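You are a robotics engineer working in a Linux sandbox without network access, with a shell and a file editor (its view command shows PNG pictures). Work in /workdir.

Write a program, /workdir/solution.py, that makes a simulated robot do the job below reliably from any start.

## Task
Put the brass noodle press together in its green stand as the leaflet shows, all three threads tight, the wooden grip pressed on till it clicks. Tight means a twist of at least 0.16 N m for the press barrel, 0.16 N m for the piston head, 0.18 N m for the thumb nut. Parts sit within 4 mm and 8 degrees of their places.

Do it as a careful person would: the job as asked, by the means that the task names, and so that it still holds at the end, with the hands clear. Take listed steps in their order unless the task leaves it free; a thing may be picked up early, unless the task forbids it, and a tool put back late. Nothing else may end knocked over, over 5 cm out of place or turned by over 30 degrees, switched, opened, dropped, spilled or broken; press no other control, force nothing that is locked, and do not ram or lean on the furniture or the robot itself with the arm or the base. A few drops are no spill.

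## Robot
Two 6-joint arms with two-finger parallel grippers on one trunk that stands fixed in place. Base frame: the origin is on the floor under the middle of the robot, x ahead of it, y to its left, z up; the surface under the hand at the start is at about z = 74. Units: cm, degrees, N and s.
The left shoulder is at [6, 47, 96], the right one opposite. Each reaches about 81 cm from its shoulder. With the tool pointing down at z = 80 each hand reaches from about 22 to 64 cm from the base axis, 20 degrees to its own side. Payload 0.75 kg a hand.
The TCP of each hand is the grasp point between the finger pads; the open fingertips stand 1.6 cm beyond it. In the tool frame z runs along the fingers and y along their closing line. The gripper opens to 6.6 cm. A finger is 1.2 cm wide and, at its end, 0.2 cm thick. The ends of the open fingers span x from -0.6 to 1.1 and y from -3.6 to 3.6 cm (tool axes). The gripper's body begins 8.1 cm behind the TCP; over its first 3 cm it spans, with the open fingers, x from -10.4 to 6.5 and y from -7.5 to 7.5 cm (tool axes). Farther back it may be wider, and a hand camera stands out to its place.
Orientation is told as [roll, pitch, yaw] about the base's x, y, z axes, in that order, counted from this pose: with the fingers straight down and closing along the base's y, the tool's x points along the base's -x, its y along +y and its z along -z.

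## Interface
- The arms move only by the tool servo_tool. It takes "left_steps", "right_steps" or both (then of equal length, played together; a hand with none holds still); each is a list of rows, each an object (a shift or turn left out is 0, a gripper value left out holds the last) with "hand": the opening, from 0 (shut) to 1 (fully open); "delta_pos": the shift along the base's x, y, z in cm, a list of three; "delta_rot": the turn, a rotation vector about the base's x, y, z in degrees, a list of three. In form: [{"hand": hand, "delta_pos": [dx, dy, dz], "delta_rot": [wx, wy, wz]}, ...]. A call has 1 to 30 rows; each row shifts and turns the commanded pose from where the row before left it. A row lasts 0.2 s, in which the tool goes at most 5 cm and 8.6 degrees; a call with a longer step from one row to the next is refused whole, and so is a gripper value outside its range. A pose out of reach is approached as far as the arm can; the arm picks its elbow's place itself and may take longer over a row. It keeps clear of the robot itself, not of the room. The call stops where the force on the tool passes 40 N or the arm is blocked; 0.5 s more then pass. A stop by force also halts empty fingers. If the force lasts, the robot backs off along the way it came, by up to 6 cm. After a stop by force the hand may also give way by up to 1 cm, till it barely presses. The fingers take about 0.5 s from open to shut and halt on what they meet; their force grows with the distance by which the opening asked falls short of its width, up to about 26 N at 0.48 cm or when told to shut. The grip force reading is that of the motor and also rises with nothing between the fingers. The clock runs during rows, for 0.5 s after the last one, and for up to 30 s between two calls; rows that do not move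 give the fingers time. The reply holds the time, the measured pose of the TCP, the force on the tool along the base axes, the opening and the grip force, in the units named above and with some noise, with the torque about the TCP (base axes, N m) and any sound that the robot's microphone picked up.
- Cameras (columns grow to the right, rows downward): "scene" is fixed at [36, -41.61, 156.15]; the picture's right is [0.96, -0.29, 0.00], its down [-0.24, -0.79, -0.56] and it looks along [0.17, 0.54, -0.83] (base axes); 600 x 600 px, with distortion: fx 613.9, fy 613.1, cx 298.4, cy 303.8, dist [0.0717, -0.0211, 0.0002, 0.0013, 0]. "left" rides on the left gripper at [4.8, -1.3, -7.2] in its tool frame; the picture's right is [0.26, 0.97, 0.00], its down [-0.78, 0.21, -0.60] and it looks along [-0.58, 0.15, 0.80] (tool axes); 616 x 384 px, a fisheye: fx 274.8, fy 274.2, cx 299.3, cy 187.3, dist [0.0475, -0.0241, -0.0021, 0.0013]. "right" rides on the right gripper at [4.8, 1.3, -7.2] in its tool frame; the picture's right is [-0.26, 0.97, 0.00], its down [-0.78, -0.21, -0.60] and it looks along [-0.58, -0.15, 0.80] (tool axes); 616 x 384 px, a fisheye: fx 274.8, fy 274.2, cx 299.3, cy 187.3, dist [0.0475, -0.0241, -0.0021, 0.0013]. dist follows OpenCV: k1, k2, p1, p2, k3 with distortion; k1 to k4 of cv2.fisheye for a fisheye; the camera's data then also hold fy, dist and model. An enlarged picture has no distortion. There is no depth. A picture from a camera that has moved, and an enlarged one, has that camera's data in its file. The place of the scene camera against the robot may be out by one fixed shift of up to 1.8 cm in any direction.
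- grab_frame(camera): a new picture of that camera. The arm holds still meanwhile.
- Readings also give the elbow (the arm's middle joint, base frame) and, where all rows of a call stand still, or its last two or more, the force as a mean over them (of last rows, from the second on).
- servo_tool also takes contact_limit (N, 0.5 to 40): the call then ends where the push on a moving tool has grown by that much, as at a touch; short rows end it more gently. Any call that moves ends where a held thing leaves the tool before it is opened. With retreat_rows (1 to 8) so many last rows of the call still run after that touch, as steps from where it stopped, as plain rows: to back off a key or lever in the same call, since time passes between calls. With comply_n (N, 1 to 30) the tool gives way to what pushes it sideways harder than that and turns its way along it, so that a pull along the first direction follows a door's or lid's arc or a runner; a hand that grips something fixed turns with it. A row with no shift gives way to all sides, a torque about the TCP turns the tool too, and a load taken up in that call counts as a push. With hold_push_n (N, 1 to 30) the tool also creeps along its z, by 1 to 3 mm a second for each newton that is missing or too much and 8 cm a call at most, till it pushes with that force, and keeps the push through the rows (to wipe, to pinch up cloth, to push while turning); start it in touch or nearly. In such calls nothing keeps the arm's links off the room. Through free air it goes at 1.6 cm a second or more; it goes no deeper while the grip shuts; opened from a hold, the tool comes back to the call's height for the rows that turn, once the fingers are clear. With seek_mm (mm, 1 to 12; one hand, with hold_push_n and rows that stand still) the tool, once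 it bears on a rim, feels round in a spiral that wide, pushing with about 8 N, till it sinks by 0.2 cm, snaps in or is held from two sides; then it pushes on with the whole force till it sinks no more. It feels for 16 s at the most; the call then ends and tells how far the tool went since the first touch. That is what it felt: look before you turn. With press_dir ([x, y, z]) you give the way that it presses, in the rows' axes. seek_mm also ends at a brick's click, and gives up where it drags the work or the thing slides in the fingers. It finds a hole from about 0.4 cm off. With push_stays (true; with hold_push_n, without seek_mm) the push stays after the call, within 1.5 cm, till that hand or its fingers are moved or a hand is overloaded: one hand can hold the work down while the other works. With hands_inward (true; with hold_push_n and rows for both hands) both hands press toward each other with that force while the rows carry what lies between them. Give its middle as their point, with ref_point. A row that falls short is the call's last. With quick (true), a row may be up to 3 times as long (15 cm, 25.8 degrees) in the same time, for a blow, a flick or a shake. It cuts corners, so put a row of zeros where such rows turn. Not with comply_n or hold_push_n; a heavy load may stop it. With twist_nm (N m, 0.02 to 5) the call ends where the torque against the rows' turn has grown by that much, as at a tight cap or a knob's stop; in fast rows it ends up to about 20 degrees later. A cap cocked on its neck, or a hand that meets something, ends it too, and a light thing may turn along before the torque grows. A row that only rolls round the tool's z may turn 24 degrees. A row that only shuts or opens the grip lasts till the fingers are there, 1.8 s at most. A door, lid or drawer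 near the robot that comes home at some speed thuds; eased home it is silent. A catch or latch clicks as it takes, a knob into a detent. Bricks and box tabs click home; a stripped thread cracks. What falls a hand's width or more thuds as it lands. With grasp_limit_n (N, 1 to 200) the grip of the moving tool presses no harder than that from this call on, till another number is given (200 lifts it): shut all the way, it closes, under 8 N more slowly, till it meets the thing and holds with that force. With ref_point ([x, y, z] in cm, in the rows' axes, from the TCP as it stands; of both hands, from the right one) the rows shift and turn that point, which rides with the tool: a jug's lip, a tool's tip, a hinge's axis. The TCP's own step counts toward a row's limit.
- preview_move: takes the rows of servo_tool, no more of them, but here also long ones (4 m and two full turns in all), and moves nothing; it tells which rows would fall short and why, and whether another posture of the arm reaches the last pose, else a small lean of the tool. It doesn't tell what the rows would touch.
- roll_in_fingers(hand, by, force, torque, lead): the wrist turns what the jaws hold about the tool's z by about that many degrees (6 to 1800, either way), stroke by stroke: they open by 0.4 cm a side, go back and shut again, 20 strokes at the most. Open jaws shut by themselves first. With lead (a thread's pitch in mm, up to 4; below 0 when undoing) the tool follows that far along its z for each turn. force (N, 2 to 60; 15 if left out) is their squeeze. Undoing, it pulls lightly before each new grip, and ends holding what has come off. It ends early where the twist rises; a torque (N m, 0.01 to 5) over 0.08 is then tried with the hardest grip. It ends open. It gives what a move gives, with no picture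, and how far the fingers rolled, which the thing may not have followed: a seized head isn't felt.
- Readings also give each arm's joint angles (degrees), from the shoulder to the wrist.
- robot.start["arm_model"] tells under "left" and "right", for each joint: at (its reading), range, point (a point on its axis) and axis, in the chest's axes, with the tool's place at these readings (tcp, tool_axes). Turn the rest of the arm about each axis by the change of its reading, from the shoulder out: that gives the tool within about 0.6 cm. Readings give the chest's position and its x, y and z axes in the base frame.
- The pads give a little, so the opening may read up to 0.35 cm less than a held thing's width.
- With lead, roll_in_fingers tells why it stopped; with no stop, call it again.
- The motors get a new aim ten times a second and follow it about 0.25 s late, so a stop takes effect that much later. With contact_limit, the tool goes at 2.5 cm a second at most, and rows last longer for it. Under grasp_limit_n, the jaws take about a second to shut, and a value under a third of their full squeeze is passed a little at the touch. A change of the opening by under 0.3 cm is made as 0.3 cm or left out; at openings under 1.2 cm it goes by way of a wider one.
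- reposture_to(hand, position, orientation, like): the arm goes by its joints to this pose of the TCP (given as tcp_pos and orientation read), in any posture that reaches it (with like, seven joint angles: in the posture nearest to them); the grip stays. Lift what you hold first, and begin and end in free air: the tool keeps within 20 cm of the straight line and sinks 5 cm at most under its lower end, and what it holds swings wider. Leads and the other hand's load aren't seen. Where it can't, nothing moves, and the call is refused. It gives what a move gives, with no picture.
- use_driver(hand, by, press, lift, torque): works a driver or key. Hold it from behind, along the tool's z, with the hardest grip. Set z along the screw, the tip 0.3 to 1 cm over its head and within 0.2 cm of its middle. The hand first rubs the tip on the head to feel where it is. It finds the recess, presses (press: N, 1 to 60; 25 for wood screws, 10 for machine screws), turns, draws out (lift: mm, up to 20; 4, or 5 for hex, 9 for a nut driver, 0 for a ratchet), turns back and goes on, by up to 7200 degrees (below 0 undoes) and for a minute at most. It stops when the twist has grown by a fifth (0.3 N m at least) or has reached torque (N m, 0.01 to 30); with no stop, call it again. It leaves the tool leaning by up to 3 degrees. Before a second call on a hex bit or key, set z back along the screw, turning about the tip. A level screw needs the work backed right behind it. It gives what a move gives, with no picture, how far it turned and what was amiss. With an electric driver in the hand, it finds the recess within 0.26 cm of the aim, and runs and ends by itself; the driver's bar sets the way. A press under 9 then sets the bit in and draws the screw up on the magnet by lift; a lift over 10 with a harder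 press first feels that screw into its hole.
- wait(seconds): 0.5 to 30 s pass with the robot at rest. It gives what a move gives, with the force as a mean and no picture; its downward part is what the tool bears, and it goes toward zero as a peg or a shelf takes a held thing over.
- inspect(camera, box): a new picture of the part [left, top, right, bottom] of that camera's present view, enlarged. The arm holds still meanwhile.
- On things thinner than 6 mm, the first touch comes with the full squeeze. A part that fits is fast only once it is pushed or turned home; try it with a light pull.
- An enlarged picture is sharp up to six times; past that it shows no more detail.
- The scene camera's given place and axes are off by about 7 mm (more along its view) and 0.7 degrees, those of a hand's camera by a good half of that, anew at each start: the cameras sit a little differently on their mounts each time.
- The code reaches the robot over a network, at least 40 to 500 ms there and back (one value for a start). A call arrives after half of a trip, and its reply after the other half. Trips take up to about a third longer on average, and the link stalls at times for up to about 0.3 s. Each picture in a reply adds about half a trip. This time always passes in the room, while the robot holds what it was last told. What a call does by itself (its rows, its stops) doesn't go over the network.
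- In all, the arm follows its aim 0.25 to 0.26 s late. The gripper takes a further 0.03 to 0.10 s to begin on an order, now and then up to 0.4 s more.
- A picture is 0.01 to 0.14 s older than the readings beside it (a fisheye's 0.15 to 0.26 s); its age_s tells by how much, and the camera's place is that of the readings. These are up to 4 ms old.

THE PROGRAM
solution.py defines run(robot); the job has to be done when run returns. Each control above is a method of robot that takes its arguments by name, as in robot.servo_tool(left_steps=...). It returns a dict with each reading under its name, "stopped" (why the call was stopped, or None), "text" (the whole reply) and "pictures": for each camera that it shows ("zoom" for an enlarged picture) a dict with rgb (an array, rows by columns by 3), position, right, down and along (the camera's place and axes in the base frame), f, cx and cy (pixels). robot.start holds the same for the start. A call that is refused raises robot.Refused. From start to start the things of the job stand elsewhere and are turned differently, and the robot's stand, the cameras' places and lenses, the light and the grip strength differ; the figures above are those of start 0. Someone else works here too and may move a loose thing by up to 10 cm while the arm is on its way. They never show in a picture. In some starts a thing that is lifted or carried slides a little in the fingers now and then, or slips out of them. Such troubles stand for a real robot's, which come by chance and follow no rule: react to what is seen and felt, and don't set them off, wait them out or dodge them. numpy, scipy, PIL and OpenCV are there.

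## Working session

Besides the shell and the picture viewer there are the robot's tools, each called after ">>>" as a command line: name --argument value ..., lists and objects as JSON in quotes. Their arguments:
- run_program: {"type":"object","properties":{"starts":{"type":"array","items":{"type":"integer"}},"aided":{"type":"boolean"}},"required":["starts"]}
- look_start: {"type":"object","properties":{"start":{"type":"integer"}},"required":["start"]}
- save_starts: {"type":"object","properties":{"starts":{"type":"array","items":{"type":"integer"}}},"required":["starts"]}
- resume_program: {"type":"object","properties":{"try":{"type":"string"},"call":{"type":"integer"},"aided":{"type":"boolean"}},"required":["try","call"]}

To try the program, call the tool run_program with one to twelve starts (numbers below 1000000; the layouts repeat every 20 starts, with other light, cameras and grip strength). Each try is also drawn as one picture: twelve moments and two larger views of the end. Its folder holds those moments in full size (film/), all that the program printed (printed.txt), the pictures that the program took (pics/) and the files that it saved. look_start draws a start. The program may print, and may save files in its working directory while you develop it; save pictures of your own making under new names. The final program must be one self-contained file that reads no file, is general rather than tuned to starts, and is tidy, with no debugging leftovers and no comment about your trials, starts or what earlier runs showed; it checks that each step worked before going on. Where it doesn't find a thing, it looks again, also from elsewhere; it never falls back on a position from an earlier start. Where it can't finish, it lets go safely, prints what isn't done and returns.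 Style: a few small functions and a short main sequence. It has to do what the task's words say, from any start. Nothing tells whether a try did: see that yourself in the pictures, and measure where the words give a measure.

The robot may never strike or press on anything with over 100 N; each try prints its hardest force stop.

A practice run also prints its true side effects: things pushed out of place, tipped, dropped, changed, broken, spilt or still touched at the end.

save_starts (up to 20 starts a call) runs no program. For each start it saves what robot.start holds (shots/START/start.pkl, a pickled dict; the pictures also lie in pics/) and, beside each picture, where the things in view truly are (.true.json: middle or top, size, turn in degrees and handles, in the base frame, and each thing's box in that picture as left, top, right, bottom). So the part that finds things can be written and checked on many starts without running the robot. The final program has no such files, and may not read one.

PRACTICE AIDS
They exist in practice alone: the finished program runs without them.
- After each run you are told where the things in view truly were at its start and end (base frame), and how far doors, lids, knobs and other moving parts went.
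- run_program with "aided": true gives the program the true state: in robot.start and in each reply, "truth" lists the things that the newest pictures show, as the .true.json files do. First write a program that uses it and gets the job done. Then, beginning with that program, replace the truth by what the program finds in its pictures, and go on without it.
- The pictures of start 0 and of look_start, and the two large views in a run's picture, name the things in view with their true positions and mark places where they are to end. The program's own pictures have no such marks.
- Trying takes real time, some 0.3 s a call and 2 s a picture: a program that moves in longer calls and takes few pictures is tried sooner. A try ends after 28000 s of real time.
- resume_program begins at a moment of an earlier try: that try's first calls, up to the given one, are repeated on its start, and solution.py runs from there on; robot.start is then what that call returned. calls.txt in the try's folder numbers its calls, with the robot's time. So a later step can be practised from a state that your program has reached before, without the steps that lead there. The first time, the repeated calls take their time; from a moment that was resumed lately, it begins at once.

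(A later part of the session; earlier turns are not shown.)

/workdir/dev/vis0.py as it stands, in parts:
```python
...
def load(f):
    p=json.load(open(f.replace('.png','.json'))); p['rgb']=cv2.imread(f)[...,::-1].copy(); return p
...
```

```bash
cd /workdir && cat dev/vis0.py dev/base0.py dev/err2.py
```

```text
import numpy as np, json, cv2
from scipy.spatial.transform import Rotation as Rot
def pose(p=(0,0,0),w=(0,0,0)):
    T=np.eye(4); T[:3,:3]=Rot.from_rotvec(w,degrees=True).as_matrix(); T[:3,3]=p; return T
def app(T,X): return np.asarray(X,float)@T[:3,:3].T+T[:3,3]
inv=np.linalg.inv
def unit(v): return v/np.maximum(np.linalg.norm(v,axis=-1,keepdims=True),1e-9)
class Lathe:
    def __init__(s,prof,at=None,soft=(),gap=0,n=72):
        s.prof=np.array(prof,float); s.at=np.eye(4) if at is None else at; s.soft=soft; s.gap=gap; s.n=n
    def edges(s,eye):
        e=app(inv(s.at),eye); P=[];T=[];I=[]
        for i,(r,z) in enumerate(s.prof):
            if r>0:
                a=(np.arange(s.n)+.5)*2*np.pi/s.n; keep=np.ones(s.n,bool)
                if i in s.soft:
                    keep[:]=False
                    if 0<i<len(s.prof)-1:
                        face=[d[1]*(e[0]*np.cos(a)+e[1]*np.sin(a)-r)-d[0]*(e[2]-z) for d in np.diff(s.prof[i-1:i+2],axis=0)]
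                        keep=face[0]*face[1]<0
                P.append(np.c_[r*np.cos(a),r*np.sin(a),z+0*a]); T.append(np.c_[-np.sin(a),np.cos(a),0*a]); I.append(np.where(keep,i,-1))
        for i,((r0,z0),(r1,z1)) in enumerate(zip(s.prof[:-1],s.prof[1:])):
            if z1<=z0: continue
            c=(r0+(r1-r0)/(z1-z0)*(e[2]-z0))/np.hypot(e[0],e[1])
            ok=abs(c)<1; c=np.clip(c,-1,1)
            for sg in(1,-1):
                a=np.arctan2(e[1],e[0])+sg*np.arccos(c); t=(np.arange(16)+.5)/16; r=r0+(r1-r0)*t
                P.append(np.c_[r*np.cos(a),r*np.sin(a),z0+(z1-z0)*t]); T.append(np.tile(unit(np.array([(r1-r0)*np.cos(a),(r1-r0)*np.sin(a),z1-z0])),(16,1))); I.append(np.full(16,100+i if ok else -1))
        P,T,I=map(np.concatenate,(P,T,I))
        I=np.where(np.abs(P[:,1])<s.gap*1.15,-1,I)
        return app(s.at,P),T@s.at[:3,:3].T,I
    def hides(s,eye,X):
        M=inv(s.at); X=app(M,X); d=app(M,eye)-X; d=unit(d); hit=np.zeros(len(X),bool)
        for (r0,z0),(r1,z1) in zip(s.prof[:-1],s.prof[1:]):
            with np.errstate(all='ignore'):
                if abs(z1-z0)<1e-6:
                    t=(z0-X[:,2])/d[:,2]; H=X+t[:,None]*d; r=np.hypot(H[:,0],H[:,1])
                    hit|=(t>0.02)&(r>=min(r0,r1))&(r<=max(r0,r1))
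                else:
                    k=(r1-r0)/(z1-z0); rr=r0+k*(X[:,2]-z0); dr=k*d[:,2]
                    a=d[:,0]**2+d[:,1]**2-dr**2; b=X[:,0]*d[:,0]+X[:,1]*d[:,1]-rr*dr; c=X[:,0]**2+X[:,1]**2-rr**2
                    q=np.sqrt(b*b-a*c)
                    for t in((-b-q)/a,(-b+q)/a):
                        z=X[:,2]+t*d[:,2]; hit|=(t>0.02)&(z>=min(z0,z1))&(z<=max(z0,z1))
        return hit
class Box:
    def __init__(s,lo,hi,bevel=0.05,n=16): s.lo=np.array(lo,float); s.hi=np.array(hi,float); s.bevel=bevel; s.n=n
    def edges(s,eye):
        P=[];T=[];I=[]; mid=(s.lo+s.hi)/2; h=(s.hi-s.lo)/2-s.bevel
        for ax in range(3):
            u,v=(ax+1)%3,(ax+2)%3
            for su in(1,-1):
                for sv in(1,-1):
                    c=mid.copy(); c[u]+=su*h[u]; c[v]+=sv*h[v]; e=eye-c
                    n=np.zeros(3); n[u],n[v]=-e[v],e[u]; n=unit(n)
                    if n[u]*su<0: n=-n
                    sil=n[v]*sv>=0
                    t=((np.arange(s.n)+.5)/s.n*2-1)*h[ax]; p=np.tile(c+n*s.bevel,(s.n,1)); p[:,ax]+=t
                    P.append(p); T.append(np.tile(np.eye(3)[ax],(s.n,1))); I.append(np.full(s.n,200 if sil else -1))
        return map(np.concatenate,(P,T,I))
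    def hides(s,eye,X):
        d=unit(eye-X); k=s.bevel*0.7+0.005
        with np.errstate(all='ignore'):
            a=(s.lo+k-X)/d; b=(s.hi-k-X)/d
        t0=np.minimum(a,b).max(1); t1=np.maximum(a,b).min(1)
        return (t1>t0)&(t1>0.02)
def edges(model,eye):
    E=[tuple(m.edges(eye)) for m in model]
    P,T,I=(np.concatenate([e[k] for e in E]) for k in range(3))
    return P,T,I
def visible(model,eye,P):
    hit=np.zeros(len(P),bool)
    for m in model: hit|=m.hides(eye,P)
    return ~hit
class View:
    def __init__(s,p):
        s.rgb=p['rgb']; s.f=p['f']; s.c=np.array([p['cx'],p['cy']]); s.T=np.eye(4)
        s.T[:3,:3]=Rot.from_matrix(np.array([p['right'],p['down'],p['along']]).T).as_matrix(); s.T[:3,3]=p['position']
        s.img=cv2.GaussianBlur(np.log(s.rgb.astype(np.float32)+15),(0,0),0.8)
    def px(s,X): return X[...,:2]/X[...,2:]*s.f+s.c
def load(f):
    p=json.load(open(f.replace('.png','.json'))); p['rgb']=cv2.imread(f)[...,::-1].copy(); return p
def match(v,u,n,L):
    k=np.arange(-L-1,L+2,1.0); t=n[:,::-1]*[1,-1]; prof=0
    for o in(-2,0,2):
        g=(u[:,None]+n[:,None]*k[None,:,None]+t[:,None]*o).astype(np.float32)
        prof=prof+cv2.remap(v.img,g[...,0],g[...,1],cv2.INTER_LINEAR,borderMode=cv2.BORDER_REPLICATE)/3
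    G=np.linalg.norm(prof[:,2:]-prof[:,:-2],axis=2)/2; k=k[1:-1]
    pk=np.zeros_like(G,bool); pk[:,1:-1]=(G[:,1:-1]>G[:,:-2])&(G[:,1:-1]>=G[:,2:])&(G[:,1:-1]>0.015)
    sc=pk*np.sqrt(G)*np.exp(-0.5*(k/(0.6*L))**2); j=np.clip(sc.argmax(1),1,len(k)-2); i=np.arange(len(u))
    a,b,c=G[i,j-1],G[i,j],G[i,j+1]
    return k[j]+np.clip(0.5*(a-c)/np.minimum(a-2*b+c,-1e-9),-.5,.5),np.where(sc.max(1)>0,b,0)
def setup(v,model,M):
    eye=inv(M)[:3,3]; P,T,I=edges(model,eye); X=app(M,P); u=v.px(X); t=unit(v.px(app(M,P+T*.01))-u); n=t[:,::-1]*[1,-1]
    H,W=v.rgb.shape[:2]
    ok=(I>=0)&visible(model,eye,P)&(u>3).all(1)&(u<[W-4,H-4]).all(1)
    return P,u,n,ok,I
def dark(v,u,n):
    return np.zeros(len(u),bool)
def fit(v,model,M,Ls=(20,20,12,12,8,8,5,5,3,3),sig=(1,1,1,5,5,5)):
    M0=M.copy()
    for L in Ls:
        P,u,n,ok,I=setup(v,model,M); P,u,n=P[ok],u[ok],n[ok]; d,g=match(v,u,n,L)
        J=np.stack([((v.px(app(M@pose(*(np.eye(6)[i]*1e-3).reshape(2,3)),P))-u)*n).sum(1)/1e-3 for i in range(6)],1)
        D=inv(M0)@M; x0=np.r_[D[:3,3],Rot.from_matrix(D[:3,:3]).as_rotvec(degrees=True)]; x=np.zeros(6); W=np.diag(1/np.array(sig,float)**2)
        for it in range(6):
            r=d-J@x; w=np.minimum(g/0.05,1)/(1+(r/(L*.25))**2)**2/(L*.25)**2
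            x=np.linalg.solve((J.T*w)@J+W,(J.T*w)@d-W@x0)
        M=M@pose(x[:3],x[3:])
    return M,np.mean((np.abs(r)<1)&(g>0))
def coarse(v,model,M,R=80):
    P,u,n,ok,I=setup(v,model,M); u,n=u[ok],n[ok]
    im=cv2.GaussianBlur(v.img,(0,0),2.0); gx=cv2.Sobel(im,cv2.CV_32F,1,0)/8; gy=cv2.Sobel(im,cv2.CV_32F,0,1)/8
    A=np.stack([(gx*gx-gy*gy).sum(2),2*(gx*gy).sum(2)],2); A/=((gx*gx+gy*gy).sum(2)+0.01**2)[...,None]
    A=np.pad(A,((R,R),(R,R),(0,0))); S=0
    for (x,y),(a,b) in zip(np.round(u).astype(int),n): S=S+A[y:y+2*R+1,x:x+2*R+1]@np.float32([a*a-b*b,2*a*b])
    j=np.unravel_index(S.argmax(),S.shape); sh=np.array(j[::-1])-R
    c=app(M,P[ok].mean(0)); c2=np.r_[(v.px(c)+sh-v.c)/v.f,1]; w=np.cross(unit(c),unit(c2))
    return pose(w=np.degrees(w))@M
def draw(v,model,M,im=None,S=1):
    if im is None: im=cv2.resize(v.rgb,None,fx=S,fy=S,interpolation=cv2.INTER_CUBIC)
    P,u,n,ok,I=setup(v,model,M)
    for p in u[ok]: cv2.circle(im,tuple(np.round(((p+.5)*S-.5)*16).astype(int)),12,(0,255,255),-1,cv2.LINE_AA,4)
    return im
def models(d):
    g=lambda k:d[k]
    m={}
    m['ring']=[Lathe([(g('r_hole'),0),(g('r_out'),0),(g('r_out'),g('r_h')),(g('r_in'),g('r_h')),(g('r_in'),g('r_led')),(g('r_hole'),g('r_led')),(g('r_hole'),0)])]+[Box((a,-g('r_lw'),g('r_l0')),(b,g('r_lw'),g('r_l1')),.08,6) for a,b in((2.7,g('r_lx')),(-g('r_lx'),-2.7))]
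    m['stand']=[Box((-g('s_x'),-g('s_y'),g('s_z0')),(g('s_x'),g('s_y'),g('s_h')),g('s_b'),40),Lathe([(g('s_out'),g('s_h')),(g('s_out'),g('s_top')),(g('s_in'),g('s_top')),(g('s_in'),g('s_h'))],gap=.7)]
    m['disc']=[Lathe([(0,0),(g('d_r'),0),(g('d_r'),g('d_h')),(0,g('d_h'))])]
    m['barrel']=[Lathe([(g('b_in'),0),(g('b_out'),0),(g('b_out'),g('b_h')),(g('b_in'),g('b_h')),(g('b_in'),0)])]+[Lathe([(g('b_hr'),2.45),(g('b_hr'),g('b_hx0')),(g('b_hr1'),g('b_hx')),(0,g('b_hx'))],pose((0,0,g('b_hz')),(0,s*90,0)),soft=(0,1),n=12) for s in(1,-1)]
    m['head']=[Lathe([(0,0),(g('h_r0'),0),(g('h_r0'),g('h_z0')),(0.6,g('h_z0')),(0.6,g('h_z1')),(g('h_r1'),g('h_z1')),(g('h_r1'),g('h_z2')),(g('h_r2'),g('h_z3')),(g('h_r3'),g('h_z4')),(g('h_rod'),g('h_z4')),(g('h_rod'),g('h_z5')),(g('h_col'),g('h_z6')),(g('h_col'),g('h_z7')),(g('h_spl'),g('h_z7')),(g('h_spl'),g('h_z8')),(g('h_st'),g('h_z9')),(g('h_st'),g('h_z10')),(g('h_tip'),g('h_top')),(0,g('h_top'))],soft=(3,4,9,10,13,14,15,16))]
    m['crank']=[Lathe([(g('c_in'),0),(g('c_out'),0),(g('c_out'),g('c_h')),(g('c_in'),g('c_h')),(g('c_in'),0)]),Box((.8,-g('c_w'),0),(g('c_x1'),g('c_w'),g('c_bh')),.1),Box((-g('c_x0'),-g('c_w'),0),(-.8,g('c_w'),g('c_bh')),.1),
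        Lathe([(g('c_pr'),g('c_bh')),(g('c_pr'),g('c_pz')),(g('c_pt'),g('c_top')),(0,g('c_top'))],pose((g('c_px'),0,0)),soft=(1,),n=24),
        Lathe([(g('k_r0'),g('c_bh')),(g('k_r1'),g('k_z1')),(g('k_r2'),g('k_z2')),(g('k_r3'),g('k_z3')),(0,g('k_z3'))],pose((g('k_x'),0,0)),soft=(0,),n=24)]
    m['washer']=[Lathe([(g('w_in'),0),(g('w_r'),0),(g('w_r'),g('w_h')),(g('w_in'),g('w_h')),(g('w_in'),0)])]
    m['nut']=[Lathe([(0,0),(g('n_r'),0),(g('n_r'),g('n_z')),(g('n_r1'),g('n_z1')),(g('n_r2'),g('n_z2')),(0,g('n_z2'))],soft=(3,4))]
    m['grip']=[Lathe([(0,0),(g('g_r'),0),(g('g_r1'),g('g_z1')),(g('g_r2'),g('g_z2')),(g('g_r3'),g('g_z3')),(0,g('g_z3'))],soft=())]
    return m
D=dict(c_x1=6,c_x0=6,r_out=2.88,d_r=2.4,w_r=1.1,h_top=12.85,n_z2=1.8,s_x=7,s_z0=0.1,b_h=8.3,r_hole=2.0,r_h=1.5,r_in=2.6,r_led=.3,r_lw=.45,r_l0=0,r_l1=1.2,r_lx=4.0,s_y=5.5,s_h=1.4,s_b=.3,s_out=3.6,s_top=2.1,s_in=3.0,d_h=.2,
 b_in=2.25,b_out=2.45,b_hr=.42,b_hx0=4.6,b_hr1=.28,b_hx=4.9,b_hz=6.0,
 h_r0=2.1,h_z0=.6,h_z1=1.7,h_r1=2.9,h_z2=2.9,h_r2=1.1,h_z3=3.1,h_r3=.9,h_z4=4.2,h_rod=.55,h_z5=9.4,h_col=1.1,h_z6=9.7,h_z7=10,h_spl=.45,h_z8=11.3,h_st=.28,h_z9=11.5,h_z10=12.7,h_tip=.2,
 c_in=.52,c_out=1.1,c_h=1.5,c_w=.6,c_bh=.7,c_pr=.35,c_pz=3.4,c_pt=.25,c_top=3.7,c_px=5.2,k_r0=.5,k_r1=.8,k_z1=1.2,k_r2=.75,k_z2=1.7,k_r3=.45,k_z3=2.1,k_x=-5.2,
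 w_in=.37,w_h=.3,n_r=1.25,n_z=1.2,n_r1=.9,n_z1=1.6,n_r2=.3,g_r=1.0,g_r1=1.0,g_z1=3.0,g_r2=1.2,g_z2=3.65,g_r3=1.0,g_z3=4.2)
TRUE=dict(ring=(48.1,20,74.9,-80),disc=(48.1,31,75.9,-90),crank=(47.1,-13.2,74.9,-78),washer=(47.1,-24,75.7,-90),barrel=(61.1,24,74.9,-105),head=(62.1,-13,74.9,-90),nut=(55.1,-24,74.9,-90),grip=(63.1,-24,74.9,-90),stand=(51.1,4,74.9,-90))
TP={k:pose(v[:3],(0,0,v[3])) for k,v in TRUE.items()}
import numpy as np, json, cv2, pickle, time, os
from scipy.spatial.transform import Rotation as Rot
R0=np.diag([-1.,1,-1])
def ori(o): return Rot.from_euler('xyz',o,degrees=True).as_matrix()@R0
def rv(R): return np.degrees(Rot.from_matrix(R).as_rotvec())
def cam_axes(p): return np.array([p['right'],p['down'],p['along']]).T
def proj(p,X):
    v=(np.atleast_2d(X)-p['position'])@cam_axes(p)
    K=np.array([[p['f'],0,p['cx']],[0,p.get('fy',p['f']),p['cy']],[0,0,1]])
    if p.get('model')=='fisheye':
        return cv2.fisheye.projectPoints(v[None],np.zeros(3),np.zeros(3),K,p['dist'])[0][0]
    return cv2.projectPoints(v,np.zeros(3),np.zeros(3),K,p.get('dist',np.zeros(5)))[0][:,0]
class A:
    def __init__(s,robot): s.r=robot; s.last=robot.start
    def pose(s,h): return np.array(s.last[h+'_tcp_pos']),ori(s.last[h+'_orientation'])
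    def show(s,h,tag=''):
        l=s.last; print(tag,h,l['time_s'],l[h+'_tcp_pos'],l[h+'_orientation'],'F',l[h+'_force'],'T',l[h+'_torque'],'op',l[h+'_opening'],l[h+'_gripper_force'],l['stopped'])
    def rows(s,h,rows,**k):
        s.last=s.r.servo_tool(**{h+'_steps':rows},**k); return s.last
    def by(s,h,d=(0,0,0),w=(0,0,0),n=None,step=3,**k):
        d=np.array(d,float);w=np.array(w,float)
        n=n or int(max(1,np.ceil(np.linalg.norm(d)/step),np.ceil(np.linalg.norm(w)/7)))
        return s.rows(h,[{'delta_pos':list(d/n),'delta_rot':list(w/n)}]*n,**k)
    def to(s,h,p,o=(0,0,0),**k):
        p0,R=s.pose(h); return s.by(h,np.array(p)-p0,rv(ori(o)@R.T),**k)
class Log:
    """Wraps the robot and keeps every call and reply."""
    def __init__(s,r): s.r=r; s.start=r.start; s.Refused=r.Refused; s.log=[('start',{},{k:v for k,v in r.start.items() if k!='pictures'})]
    def __getattr__(s,n):
        def f(**k):
            o=getattr(s.r,n)(**k); s.log.append((n,k,{a:b for a,b in o.items() if a!='pictures'}))
            ex=[l for l in o['text'].split('\n') if l and not l.startswith(('left_','right_','time_s','chest')) and 'joints allow' not in l and 'f, cx and cy' not in l]
            if ex and n not in('grab_frame','inspect'): print('   >>',len(s.log)-1,n,' | '.join(ex))
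            return o
        return f
    def save(s): pickle.dump(s.log,open('log.pkl','wb'))
def look(robot,h,X,rad):
    p=robot.grab_frame(camera=h)['pictures'][h]
    u=proj(p,X)[0]; d=np.linalg.norm(np.array(X)-p['position']); hw=rad/d*p['f']
    H,W=p['rgb'].shape[:2]
    return robot.inspect(camera=h,box=[max(0,u[0]-hw),max(0,u[1]-hw),min(W,u[0]+hw),min(H,u[1]+hw)])
def tool(tilt,az): return Rot.from_euler('yz',[-tilt,az],degrees=True).as_matrix()@R0
def zoom(robot,cam,p,X,rad):
    """p: camera data with its present place"""
    u=proj(p,X)[0]; d=np.linalg.norm(np.array(X)-p['position']); hw=rad/d*p['f']
    H,W=p['rgb'].shape[:2]
    return robot.inspect(camera=cam,box=[max(0,u[0]-hw),max(0,u[1]-hw),min(W,u[0]+hw),min(H,u[1]+hw)])
class B(A):
    def __init__(s,robot):
        A.__init__(s,robot); s.cmd={h:s.pose(h) for h in('left','right')}
        s.mount={}
        for h in s.cmd:
            p,R=s.pose(h); c=robot.start['pictures'][h]; s.mount[h]=(R.T@(c['position']-p),R.T@cam_axes(c))
    def go(s,h,p,R,**k):
        p0,R1=s.cmd[h]; s.cmd[h]=(np.array(p,float),R); return s.by(h,np.array(p)-p0,rv(R@R1.T),**k)
    def cam(s,h):
        p,R=s.pose(h); c=dict(s.r.start['pictures'][h]); c['position']=p+R@s.mount[h][0]; c['right'],c['down'],c['along']=(R@s.mount[h][1]).T; return c
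    def zoom(s,h,X,rad): return zoom(s.r,h,s.cam(h) if h!='scene' else s.r.start['pictures'][h],X,rad)
import sys,pickle; sys.path.insert(0,'dev')
import numpy as np
from vis0 import *
from kin0 import *
from scipy.optimize import least_squares
np.set_printoptions(precision=2,suppress=True,linewidth=200)
data=pickle.load(open('dev/err.pkl','rb'))
def vec(T): return np.r_[T[:3,3],Rot.from_matrix(T[:3,:3]).as_rotvec(degrees=True)]
def grav(K,q):
    T,J=K.fk(q); g=np.array([0,0,1.])
    # moment arms of the hand's weight
    Tm=T@pose((0,0,-10)); r=Tm[:3,3]-T[:3,3]
    return np.array([np.degrees(J[:3,i])@g+np.cross(J[3:,i],r)@g for i in range(6)])
for variant in ['off','off+flex','off+gain','off+flex+gain']:
  print(variant)
  for run in ['006_start3','006_start5','006_start6']:
    for h in('left','right'):
        D=[d for d in data if d['run']==run and d['h']==h and d['q'][1]>0 and d['q'][1]<67.5]
        K=Kin(D[0]['am']); G=[grav(K,d['q']) for d in D]
        def res(x,full=False):
            R=[]
            for d,g in zip(D,G):
                q=d['q']; dq=x[:6].copy()
                if 'flex' in variant: dq+=x[12:18]*g/30
                if 'gain' in variant: dq+=x[18:24]*(q-[45,45,60,0,45,0])/60
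                T=K.fk(q+dq)[0]@inv(K.fk(q)[0])@d['read']@pose(x[6:9],x[9:12])
                # error measured at the stand
                E=T@inv(d['true']); S=pose((51.1,4,77)); R.append(vec(inv(S)@E@S))
            R=np.array(R)
            if full: return R
            return np.r_[(R/[.03,.03,.03,.15,.15,.15]).ravel(),x[:6]/2,x[6:9]/.4,x[9:12]/.5,x[12:]/2]
        s=least_squares(res,np.zeros(24),loss='soft_l1'); R=res(s.x,True)
        print(' ',run[4:],h[0],'rms',np.sqrt((R**2).mean(0)),'off',s.x[:6],'mount',s.x[6:12],'\n        flex',s.x[12:18],'gain',s.x[18:])
```

```bash
cd /workdir && cat tools/m.py && cat dev/reach.py | head -60 && python3 -c "
import pickle,numpy as np
np.set_printoptions(precision=2,suppress=True,linewidth=200)
F=pickle.load(open('runs/028_start6/fing.pkl','rb'))
for cam,p,C,H,w in F:
    print(cam,p['rgb'].shape,p['f'],p['cx'],p['cy'],w,(np.linalg.inv(H)@C)[:3,3])
D=pickle.load(open('dev/D.pkl','rb')); print({k:round(float(v),3) for k,v in D.items()})
"; ls runs/028_start6/pics; cat start0/pics/000_left.json; python3 -c "
import pickle
s=pickle.load(open('/workdir/shots/3/start.pkl','rb')); print(s.keys()); print(s['arm_model']); print(s['text'][:1500])"
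```

```text
import cv2,glob,sys,numpy as np
cols=int(sys.argv[1]); sc=float(sys.argv[2]); fs=sys.argv[3:]
ims=[cv2.imread(f) for f in fs]; H=max(i.shape[0] for i in ims); W=max(i.shape[1] for i in ims); out=[]
for f,i in zip(fs,ims):
    c=np.zeros((H,W,3),np.uint8); c[:i.shape[0],:i.shape[1]]=i; c=cv2.resize(c,None,fx=sc,fy=sc,interpolation=cv2.INTER_AREA); cv2.putText(c,f.split('/')[-1][:-4],(3,12),0,.4,(255,0,255),1,cv2.LINE_AA); out.append(c)
out+=[out[0]*0]*(-len(out)%cols)
cv2.imwrite('/tmp/m.png',np.vstack([np.hstack(out[i:i+cols]) for i in range(0,len(out),cols)]))
import pickle,types
exec(open('src/a_geo.py').read()+open('src/b_arm.py').read())
np.set_printoptions(precision=0,suppress=True,linewidth=200)
r=types.SimpleNamespace(start=pickle.load(open('shots/6/start.pkl','rb')))
A={s:Arm(r,s) for s in('left','right')}
def sol(a,P,lean,h):
    az=np.degrees(np.arctan2(*(np.array(P)-a.points[1])[1::-1]))
    q=np.array([az*(1 if a.side=='right' else -1),45,65,0,40,0.])
    for l,hh in zip(np.linspace(20,lean,4),np.linspace(az,az+h,4)): q=a.ik(leaning(P,l,hh),q)
    return q,norm(gap(a.fk(q),leaning(P,lean,az+h)))
for side,P in(('left',(51.1,4,85)),('left',(51.1,4,95.3)),('right',(51.1,4,85)),('right',(51.1,4,95.3)),('right',(51.1,-1.2,97.5)),('right',(62.1,-13,77.2)),('right',(47.1,-13.2,76.2)),('right',(47.1,-24,76.2)),('right',(55.1,-24,76)),('right',(63.1,-24,78))):
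    print(side,P)
    for lean in(35,40,45,50):
        print('  ',lean,*[f'{h}:{q[[1,2,3,4]]}'+('!' if e>.01 else '') for h in(0,20,30,40,50,60) for q,e in[sol(A[side],P,lean,h)]])
left (616, 616, 3) 559.8 275.9 493.4 6.59 [ 1.85 30.18 -0.22]
right (616, 616, 3) 292.2 286.6 296.1 6.59 [ 4.84  1.3  -7.24]
left (616, 616, 3) 559.8 275.9 493.4 6.59 [-30.2    2.38  -0.4 ]
right (616, 616, 3) 292.2 286.6 296.1 6.59 [ 4.82  1.25 -7.24]
left (616, 616, 3) 559.8 275.9 493.4 2.39 [-30.26   1.93   0.14]
right (616, 616, 3) 292.2 286.6 296.1 2.39 [ 4.82  1.26 -7.23]
left (616, 616, 3) 559.8 275.9 493.4 2.39 [-20.88  22.26  -1.08]
right (616, 616, 3) 292.2 286.6 296.1 2.39 [ 4.79  1.29 -7.24]
left (616, 616, 3) 559.8 275.9 493.4 2.39 [ 2.09 30.26 -0.58]
right (616, 616, 3) 292.2 286.6 296.1 2.39 [ 4.8   1.3  -7.23]
{'c_x1': 5.966, 'c_x0': 5.999, 'r_out': 2.882, 'd_r': 2.398, 'w_r': 1.082, 'h_top': 12.903, 'n_z2': 1.771, 's_x': 6.98, 's_z0': 0.179, 'b_h': 8.367, 'r_hole': 1.992, 'r_h': 1.506, 'r_in': 2.623, 'r_led': 0.23, 'r_lw': 0.426, 'r_l0': 0.027, 'r_l1': 1.194, 'r_lx': 3.972, 's_y': 5.48, 's_h': 1.399, 's_b': 0.378, 's_out': 3.687, 's_top': 2.111, 's_in': 3.08, 'd_h': 0.21, 'b_in': 2.357, 'b_out': 2.488, 'b_hr': 0.44, 'b_hx0': 4.618, 'b_hr1': 0.291, 'b_hx': 4.9, 'b_hz': 5.801, 'h_r0': 2.05, 'h_z0': 0.611, 'h_z1': 1.618, 'h_r1': 2.893, 'h_z2': 2.839, 'h_r2': 1.09, 'h_z3': 2.994, 'h_r3': 0.947, 'h_z4': 4.205, 'h_rod': 0.595, 'h_z5': 9.375, 'h_col': 1.197, 'h_z6': 9.798, 'h_z7': 10.098, 'h_spl': 0.501, 'h_z8': 11.332, 'h_st': 0.3, 'h_z9': 11.633, 'h_z10': 12.734, 'h_tip': 0.194, 'c_in': 0.527, 'c_out': 1.129, 'c_h': 1.504, 'c_w': 0.607, 'c_bh': 0.805, 'c_pr': 0.397, 'c_pz': 3.366, 'c_pt': 0.277, 'c_top': 3.707, 'c_px': 5.194, 'k_r0': 0.578, 'k_r1': 0.767, 'k_z1': 1.069, 'k_r2': 0.797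, 'k_z2': 1.464, 'k_r3': 0.502, 'k_z3': 1.915, 'k_x': -5.205, 'w_in': 0.353, 'w_h': 0.3, 'n_r': 1.275, 'n_z': 1.205, 'n_r1': 0.89, 'n_z1': 1.596, 'n_r2': 0.295, 'g_r': 1.02, 'g_r1': 1.056, 'g_z1': 2.99, 'g_r2': 1.244, 'g_z2': 3.58, 'g_r3': 1.048, 'g_z3': 4.186}
000_left.json
000_left.png
000_right.json
000_right.png
000_scene.json
000_scene.png
006_zoom.json
006_zoom.png
007_zoom.json
007_zoom.png
011_zoom.json
011_zoom.png
012_zoom.json
012_zoom.png
015_zoom.json
015_zoom.png
016_zoom.json
016_zoom.png
020_zoom.json
020_zoom.png
021_zoom.json
021_zoom.png
025_zoom.json
025_zoom.png
026_zoom.json
026_zoom.png
{"position": [32.88, 16.67, 108.35], "right": [-0.2526, 0.9674, 0.0182], "down": [0.7855, 0.194, 0.5877], "along": [0.565, 0.1627, -0.8089], "f": 274.8, "cx": 299.3, "cy": 187.3, "fy": 274.2, "dist": [0.0475, -0.0241, -0.0021, 0.0013], "model": "fisheye", "age_s": 0.206}dict_keys(['stopped', 'text', 'time_s', 'left_tcp_pos', 'left_orientation', 'left_force', 'left_torque', 'left_opening', 'left_gripper_force', 'left_joint angles', 'left_elbow', 'right_tcp_pos', 'right_orientation', 'right_force', 'right_torque', 'right_opening', 'right_gripper_force', 'right_joint angles', 'right_elbow', 'chest position', 'chest axes', 'pictures', 'arm_model'])
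{'left': {'at': [60.14, 13.67, 0.0, 69.55, 0.02, 97.97, 59.9], 'range': [[-175.0, 175.0], [-104.0, 70.0], [0.0, 0.0], [2.0, 178.0], [-175.0, 175.0], [-105.0, 126.0], [-175.0, 175.0]], 'point': [[6.0, 47.0, -4.8], [6.0, 47.0, 0.0], [6.0, 47.0, 0.0], [12.41, 35.83, 27.74], [22.3, 18.61, 30.1], [27.24, 10.0, 31.28], [27.13, 10.18, 20.81]], 'axis': [[0.0, 0.0, -1.0], [0.8673, 0.4979, 0.0], [0.0, 0.0, 0.0], [0.8673, 0.4979, 0.0], [-0.4944, 0.8612, -0.118], [0.8673, 0.4978, -0.0003], [0.0106, -0.0179, 0.9998]], 'slides': [False, False, False, False, False, False, False], 'tcp': [27.04, 10.35, 11.31], 'tool_axes': [[-0.9999, 0.0033, 0.0098], [0.0035, 0.9998, 0.0179], [-0.0098, 0.0179, -0.9998]]}, 'right': {'at': [50.63, 9.72, 0.0, 82.97, 0.05, 88.58, 50.4], 'range': [[-175.0, 175.0], [-104.0, 70.0], [0.0, 0.0], [2.0, 178.0], [-175.0, 175.0], [-105.0, 126.0], [-175.0, 175.0]], 'point': [[6.0, -47.0, -4.81], [6.0, -47.0, 0.0], [6.0, -47.0, 0.0], [12.94, -38.55, 28.56], [25.61, -23.1, 27.63], [31.94, -15.38, 27.16], [31.79, -15.55, 16.68]], 'axis': [[0.0, 0.0, 1.0], [-0.7731, 0.6343, 0.0], [0.0, 0.0, 0.0], [-0.7731, 0.6343, 0.0], [0.6336, 0.7722, -0.0469], [-0.7731, 0.6343, 0.0008], [-0.0147, -0.0166, -0.9998]], 'slides': [False, False, False, False, False, False, False], 'tcp': [31.66, -15.71, 7.19], 'tool_axes': [[-0.9999, -0.0031, 0.0139], [-0.0033, 0.9999, -0.0166], [-0.0139, -0.0166, -0.9998]]}}
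time_s: 0.0
left_tcp_pos: [27.04, 10.34, 107.31]
left_orientation: [1.0, 0.6, -0.2]
left_force: [-0.9, -0.2, -0.5]
left_torque: [0.02, 0.02, 0.0]
left_opening: 6.6
left_gripper_force: 0.0
left_joint angles: [60.1, 13.7, 0.0, 69.5, 0.0, 98.0, 59.9]
left_elbow: [12.4, 35.8, 123.7]
right_tcp_pos: [31.68, -15.72, 103.19]
right_orientation: [-0.9, 0.8, 0.2]
right_force: [-0.6, -0.5, -0.4]
right_torque: [-0.01, -0.01, 0.0]
right_opening: 6.6
right_gripper_force: 0.0
right_joint angles: [50.6, 9.7, 0.0, 83.0, 0.0, 88.6, 50.4]
right_elbow: [12.89, -38.51, 124.6]
chest position: [-0.0, -0.01, 96.0]
chest axes: [[1.0, 0.0, 0.0], [0.0, 1.0, 0.0], [0.0, 0.0, 1.0]]
```

View /workdir/start0/pics/000_scene.png

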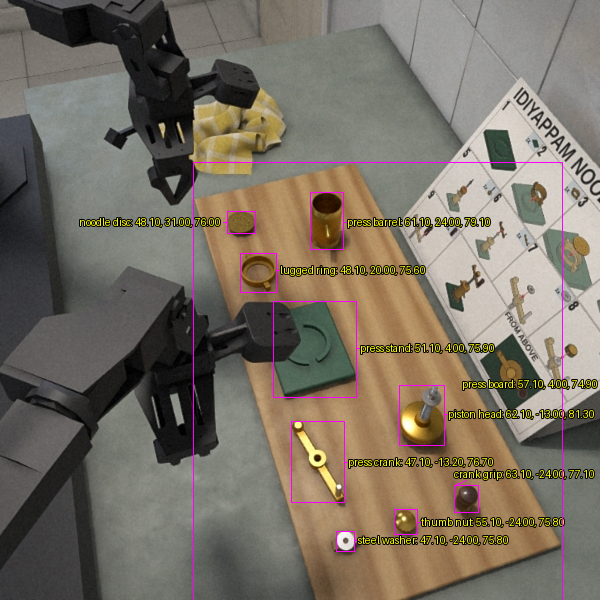

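```bash
cd /workdir && cat > dev/fing.py <<'E'
import pickle,numpy as np,cv2
from numpy.linalg import inv
F=pickle.load(open('runs/028_start6/fing.pkl','rb'))
out=[]
for i in (0,2,4):
    cam,p,C,H,w=F[i]; M=inv(C)@H
    # rectify to the tool plane facing the camera
    S=50; a=np.arange(-7*S,7*S)/S; z=np.arange(-10*S,3*S)/S; A,Z=np.meshgrid(a,z)
    X=np.stack([A,0*A+w/2,Z],-1) if i==0 else np.stack([0*A,A,Z],-1)
    Y=X@M[:3,:3].T+M[:3,3]; u=(Y[...,:2]/Y[...,2:]*p['f']+[p['cx'],p['cy']]).astype(np.float32)
    im=cv2.remap(p['rgb'],u[...,0],u[...,1],cv2.INTER_CUBIC); im=(255*(im/255.)**.6).astype(np.uint8)[...,::-1].copy()
    for k in range(-7,8): cv2.line(im,((k+7)*S,0),((k+7)*S,13*S),(0,255,255) if k==0 else (0,160,0),1)
    for k in range(-10,4): cv2.line(im,(0,(k+10)*S),(14*S,(k+10)*S),(0,255,255) if k==0 else (0,160,0),1)
    out.append(im)
cv2.imwrite('/tmp/m.png',np.hstack(out))
E
python3 dev/fing.py
```

```text
(no output)
```

View /tmp/m.png

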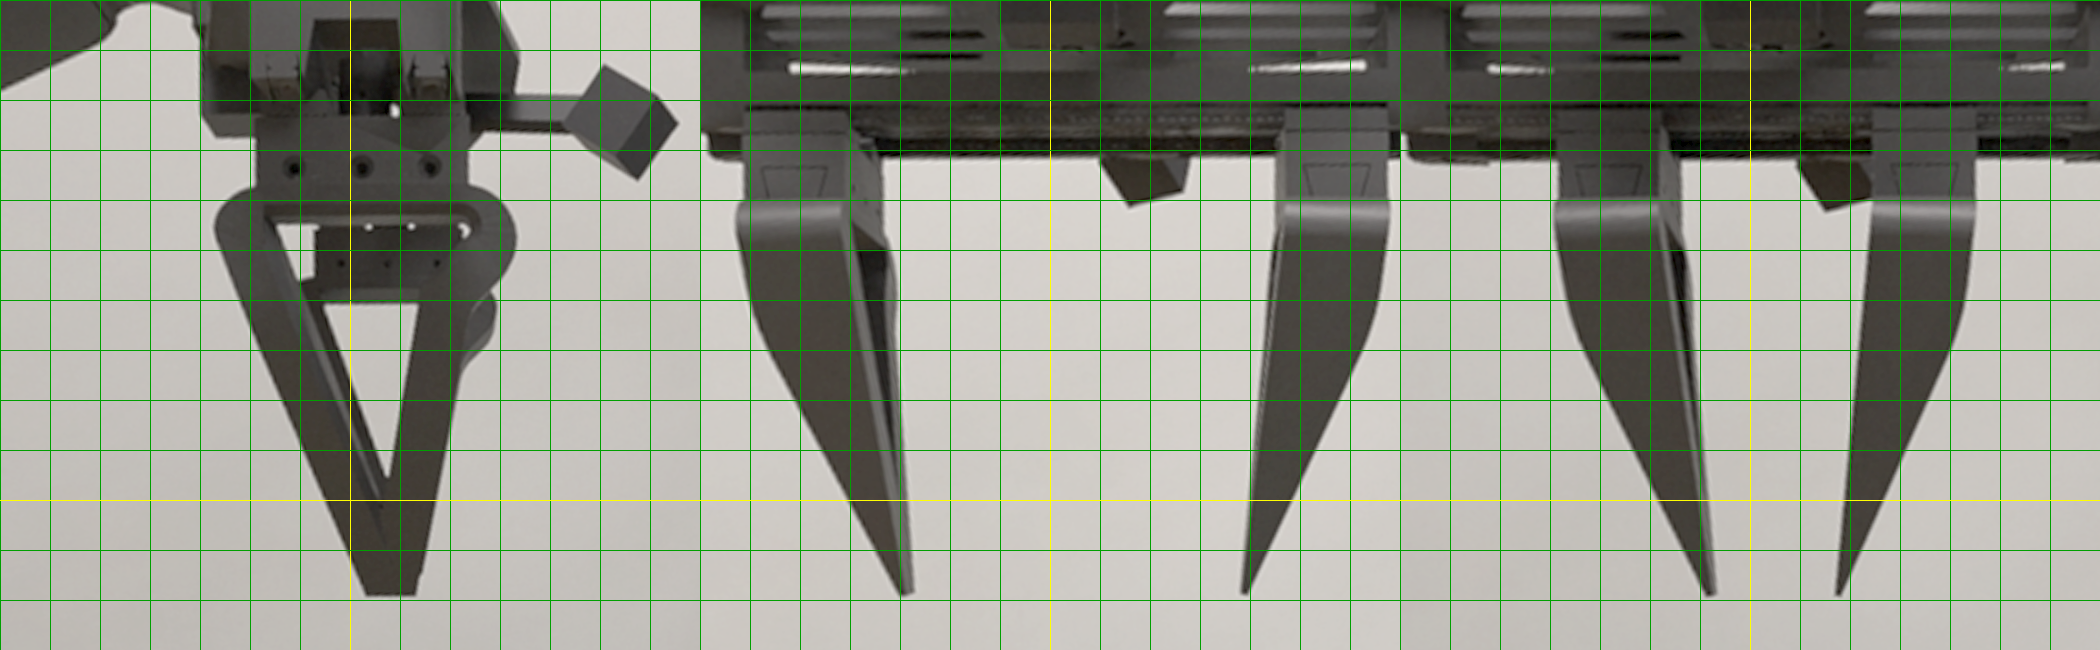

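```bash
cd /workdir && cat dev/x6.py; ls runs/026_start6; cat runs/026_start6/printed.txt | cut -c1-170 | head -70; echo; grep stroke runs/015_start6/printed.txt | cut -c1-150| head -14; grep stroke runs/016_start6/printed.txt | cut -c1-150| head -20;  grep stroke runs/024_start6/printed.txt | cut -c1-150| tail -12
```

```text
def main(robot):
    L,R=arms(robot); a=R; a.offset*=0
    T=leaning((51,4,96),43,48); o=Rotation.from_matrix(T[:3,:3]@DOWNWARD).as_euler('xyz',degrees=True)
    a.take(robot.reposture_to(hand='right',position=T[:3,3].tolist(),orientation=o.tolist()))
    a.aim=a.ik(T,a.q); q0=a.aim.copy(); print(a.reply['text'][:200])
    out=[]
    def step(d,n=1,tag=0):
        C=a.fk(a.aim); qs=[a.ik(moved(C,np.array(d,float)*(i+1)/n),a.aim) for i in range(n)]
        a.send(qs); out.append(np.r_[tag,a.reply['time_s'],a.aim,a.q,gap(T,a.fk(a.aim)),gap(T,a.read)])
    for i in range(5): step([0]*6,tag=0)
    for i in range(12): step([0,0,1e-3*(-1)**i,0,0,0],tag=1)
    for i in range(40): step([0,0,-.05,0,0,0],tag=2)
    for i in range(10): step([0,0,-.3,0,0,0],3,tag=3)
    for i in range(16): step([0,0,.3,0,0,0],3,tag=4)
    for i in range(20): step([.03,-.03,0,0,0,0],tag=5)
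    for i in range(20): step([-.03,-.03,0,0,0,0],tag=6)
    np.save('o.npy',out)
calls.txt
film
film.png
log.pkl
pics
printed.txt
solution.py
   miss [ 0.59 -0.22  0.31  0.04 -1.16 -0.19]
   miss [ 0.04 -0.09 -0.01  0.04 -1.23 -0.21]
   miss [-0.04  0.03 -0.03  0.09 -1.18 -0.24]
1.99
   T 11 grip {'centre': [63.0, -23.9, 101.0], 'yaw': -79.0, 'tilt': 1, 'foot_top_z': [98.7, 103.2]}
   T 14 grip {'centre': [51.9, -0.8, 100.1], 'yaw': -73.0, 'tilt': 1, 'foot_top_z': [97.8, 102.4]}
   T 14 crank {'centre': [51.1, 4.0, 94.7], 'yaw': -81.0, 'tilt': 0, 'foot_top_z': [92.8, 96.5]}
[1.63 0.09 2.62]
[51.91 -1.13 97.  ]
   miss [ 0.   -0.38 -0.92  0.07 -0.18 -0.03]
   miss [ 0.03  0.15 -0.09 -0.09 -0.1  -0.14]
   miss [ 0.09 -0.1   0.05 -0.06 -0.03 -0.18]
   miss [-0.05 -0.01  0.01 -0.1  -0.09 -0.14]
   T 19 grip {'centre': [52.0, -1.1, 99.3], 'yaw': -73.0, 'tilt': 0, 'foot_top_z': [97.0, 101.6]}
   T 19 crank {'centre': [51.1, 4.0, 94.7], 'yaw': -81.0, 'tilt': 0, 'foot_top_z': [92.8, 96.5]}
CALL 19
0 [52.   -1.07 96.73] [0.6 2.1 3.6] [52.0, -1.1, 99.0] 0 [51.1, 4.0, 94.7] 0
1 [51.97 -1.14 96.2 ] [3.3 3.4 3.5] [52.0, -1.1, 98.6] 0 [51.1, 4.0, 94.7] 0
2 [52.   -1.13 96.11] [2.1 2.5 5.9] [52.0, -1.1, 98.5] 0 [51.1, 4.0, 94.7] 0
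3 [52.05 -1.11 95.91] [2.5 1.9 6.5] [52.0, -1.2, 98.1] 0 [51.1, 3.9, 94.7] 0
4 [52.01 -1.16 95.51] [2.4 2.  5.1] [52.0, -1.2, 97.9] 0 [51.1, 3.9, 94.7] 0
5 [52.03 -1.14 95.14] [-1.2  0.6  4.2] [52.0, -1.2, 97.5] 0 [51.1, 3.9, 94.7] 0
6 [52.03 -1.15 94.93] [2.9 2.5 4.2] [52.0, -1.2, 97.3] 0 [51.1, 3.9, 94.7] 0
7 [51.96 -1.17 94.49] [2.8 3.  3.8] [52.0, -1.2, 96.9] 0 [51.1, 3.9, 94.7] 0
8 [51.98 -1.15 94.39] [2.2 3.2 5.7] [52.0, -1.2, 96.8] 0 [51.1, 3.9, 94.7] 0
9 [51.98 -1.15 94.03] [1.6 2.5 4. ] [52.0, -1.2, 96.4] 0 [51.1, 3.9, 94.7] 0
10 [51.95 -1.19 93.68] [1.9 2.2 5.2] [52.0, -1.2, 96.1] 0 [51.1, 3.9, 94.7] 0
11 [52.01 -1.13 93.57] [2.2 4.  5.5] [52.0, -1.2, 96.0] 1 [51.1, 3.9, 94.7] 0
12 [52.11 -1.11 93.57] [3.3 3.2 9. ] [52.1, -1.2, 96.0] 1 [51.2, 4.0, 94.7] 0
13 [52.24 -1.07 93.6 ] [4.8 3.6 8.9] [52.2, -1.1, 96.0] 1 [51.3, 4.0, 94.7] 0
14 [52.36 -1.04 93.59] [ 6.1  3.8 10.4] [52.3, -1.1, 96.0] 2 [51.3, 4.0, 94.7] 1
15 [52.35 -1.04 93.58] [ 0.8 -0.1 10.9] [52.3, -1.1, 96.0] 2 [51.3, 4.0, 94.7] 1
16 [52.45 -1.01 93.56] [ 3.7  3.8 13.4] [52.4, -1.1, 96.0] 2 [51.4, 4.0, 94.7] 1
17 [52.5  -1.02 93.54] [ 3.4  2.4 14.7] [52.4, -1.1, 96.0] 2 [51.4, 4.0, 94.7] 1
18 [52.58 -1.01 93.53] [ 4.1  1.3 15.1] [52.5, -1.1, 96.0] 2 [51.5, 4.0, 94.7] 1
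19 [52.67 -1.   93.53] [ 4.4  2.9 15.5] [52.6, -1.1, 96.0] 2 [51.5, 4.0, 94.7] 1
20 [52.69 -0.98 93.53] [ 2.3  1.6 15.7] [52.6, -1.1, 96.0] 1 [51.5, 4.0, 94.7] 1
21 [52.79 -0.93 93.52] [ 1.2  0.6 16.6] [52.7, -1.1, 96.0] 1 [51.6, 4.0, 94.7] 1

stroke True 5.76 True 14 [ 0.05 -0.09 -0.06] T [0.17 0.13 0.11] 5.76
stroke True 5.66 True 13 [ 0.2  -0.16 -0.07] T [0.19 0.11 0.16] 5.66
stroke True 5.68 True 13 [ 0.29 -0.02  0.23] T [0.15 0.1  0.18] 5.68
stroke True 5.68 True 13 [ 0.3  -0.13  0.05] T [0.19 0.1  0.14] 5.68
stroke True 5.76 True 14 [ 0.22 -0.04  0.06] T [0.23 0.07 0.14] 5.76
stroke True 5.76 True 13 [-0.08 -0.15  0.04] T [0.24 0.09 0.14] 5.76
stroke True 5.76 True 12 [ 0.2  -0.08  0.22] T [0.25 0.02 0.16] 5.74
stroke True 5.68 True 13 [ 0.3  -0.06  0.07] T [0.28 0.05 0.11] 5.68
stroke True 5.76 True 13 [ 0.09 -0.15  0.12] T [0.23 0.1  0.13] 5.76
stroke True 5.66 True 13 [ 0.17 -0.18 -0.07] T [0.24 0.01 0.13] 5.66
stroke True 5.7 True 13 [ 0.32 -0.11 -0.02] T [0.06 0.06 0.16] 5.7
stroke True 5.72 True 13 [ 0.28 -0.08 -0.03] T [0.19 0.13 0.11] 5.68
stroke True 5.76 True 13 [-0.08 -0.18  0.02] T [0.15 0.15 0.13] 5.74
stroke True 5.68 True 13 [ 0.09 -0.19 -0.03] T [0.22 0.09 0.15] 5.72
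stroke True 5.66 True 13 [ 0.3  -0.07 -0.09] T [0.09 0.01 0.16] 5.66
stroke True 5.66 True 13 [ 0.19 -0.02 -0.08] T [0.31 0.08 0.2 ] 5.66
stroke True 5.72 False 53 [-0.03 -0.32  0.07] T [ 0.02 -0.14 -0.1 ] 5.66
stroke True 2.43 True 13 [ 0.21 -0.06  0.51] T [0.05 0.08 0.17] 2.41
stroke True 2.43 True 14 [ 0.2  -0.   -0.04] T [0.2  0.01 0.1 ] 2.43
stroke True 2.45 True 14 [ 0.08 -0.05  0.07] T [0.26 0.02 0.15] 2.43
stroke True 2.45 True 13 [ 0.11 -0.09  0.29] T [0.06 0.   0.17] 2.43
stroke True 2.45 True 14 [-0.05 -0.11  0.17] T [ 0.21 -0.07  0.18] 2.43
stroke True 2.43 True 14 [ 0.22 -0.04  0.19] T [ 0.18 -0.02  0.15] 2.43
stroke True 2.45 True 14 [-0.23 -0.08 -0.02] T [0.11 0.1  0.13] 2.43
stroke True 2.45 True 14 [ 0.06 -0.12 -0.15] T [ 0.11 -0.01  0.15] 2.43
stroke True 2.47 True 14 [ 0.11 -0.16  0.18] T [ 0.13 -0.07  0.15] 2.45
stroke True 2.47 True 13 [ 0.12 -0.12  0.15] T [0.11 0.04 0.18] 2.45
stroke True 2.47 True 13 [ 0.29 -0.07  0.13] T [ 0.14 -0.04  0.2 ] 2.45
stroke True 2.49 False 15 [ 0.33 -0.04  0.1 ] T [-0.15  0.1  -0.24] 2.49
```

```bash
cd /workdir && tail -45 runs/026_start6/solution.py
```

```text
    r=a.go(*Ts,twist_nm=twist); print('stroke',ok,w,r,round(heading(a)),gap(Ts[-1],a.pose)[:3],'T',a['torque'],a['opening'])
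    a.grip(op); return r
def pick(a,T,force=200,op=6.6,up=6):
    a.go(raised(T,up),hand=op/6.6); a.go(raised(T,1.5)); print(a.settle(T,across=.12,height=.1))
    print('grip',a.grip(0,force),a['gripper_force'],gap(T,a.pose))
def arms(robot):
    L,R=Arm(robot,'left'),Arm(robot,'right')
    for a in L,R: a.offset=np.array(OFF6[a.side])
    return L,R
def inhand(robot,a,name):
    t=truth(robot,name,cam=a.side)[name]; return apply(inv(a.pose),t['centre'])
def over(T,rel,target): return pose(np.array(target)-apply(T,rel))@T
DEBUG=False
def reapproach(a,shift):
    T=a.fk(a.aim); T=pose(shift)@T
    out=a.fk(a.aim+[.8,-3,-2.5,0,5.5,0])[:3,3]-a.fk(a.aim)[:3,3]
    side=a.fk(a.aim+[.8,0,0,0,0,0])[:3,3]-a.fk(a.aim)[:3,3]; v=out-side
    aims=[]; q=a.aim
    for d in [out*.5,out,out,v*.8,v*.6,v*.4,v*.25,v*.12,v*.05,v*0]:
        q=a.ik(pose(d)@T,q); aims.append(q)
    a.send(aims)
def settle2(a,T,point,tol=.06):
    carried=inv(T)@pose(point)
    reapproach(a,UP*.3)
    for i in range(5):
        miss=gap(a.pose@carried,T@carried); print('   miss',miss)
        if norm(miss[:2])<tol and abs(miss[2])<.2: return True
        reapproach(a,miss[:3])
def main(robot):
    L,R=arms(robot)
    R.aim=R.q+R.sag
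    R.go(raised(R.pose,4)); R.home(leaning((48,-15,104),43,30)); R.go(leaning((63.1,-24,90),43,55))
    P=np.array([63.1,-24,77.3]); T=leaning(P,43,55,back=.6)
    R.go(raised(T,5),hand=4.5/6.6); R.go(raised(T,.7)); settle2(R,T,P); print(R.grip(0))
    R.go(raised(T,25)); truth(robot,'grip',cam='right')
    P=np.array([51.9,-1.1,96.5+2.4]); T=leaning(P,43,60,back=.6)
    R.go(raised(T,4)); R.go(raised(T,1.5)); t=truth(robot,'grip','crank',cam='right')
    rel=apply(inv(R.pose),[*t['grip']['centre'][:2],t['grip']['foot_top_z'][0]]); print(rel)
    y=np.radians(t['crank']['yaw']); C=np.array([*(np.array(t['crank']['centre'][:2])+5.19*np.array([np.cos(y),np.sin(y)])),96.5+.5]); T=over(T,rel,C); print(C)
    settle2(R,T,C); truth(robot,'grip','crank',cam='right')
    print('CALL',len(robot.log)-1)
    for i in range(22):
        R.nudge([0,0,-.3,0,0,0]); t={x['name'].split()[-1]:x for x in robot.grab_frame(camera='right')['truth']}
        print(i,apply(R.pose,rel),R['force'],t['grip']['centre'],t['grip']['tilt'],t['crank']['centre'],t['crank']['tilt'])
        if 'click' in R.reply['text'] or R.reply['stopped']: break
```

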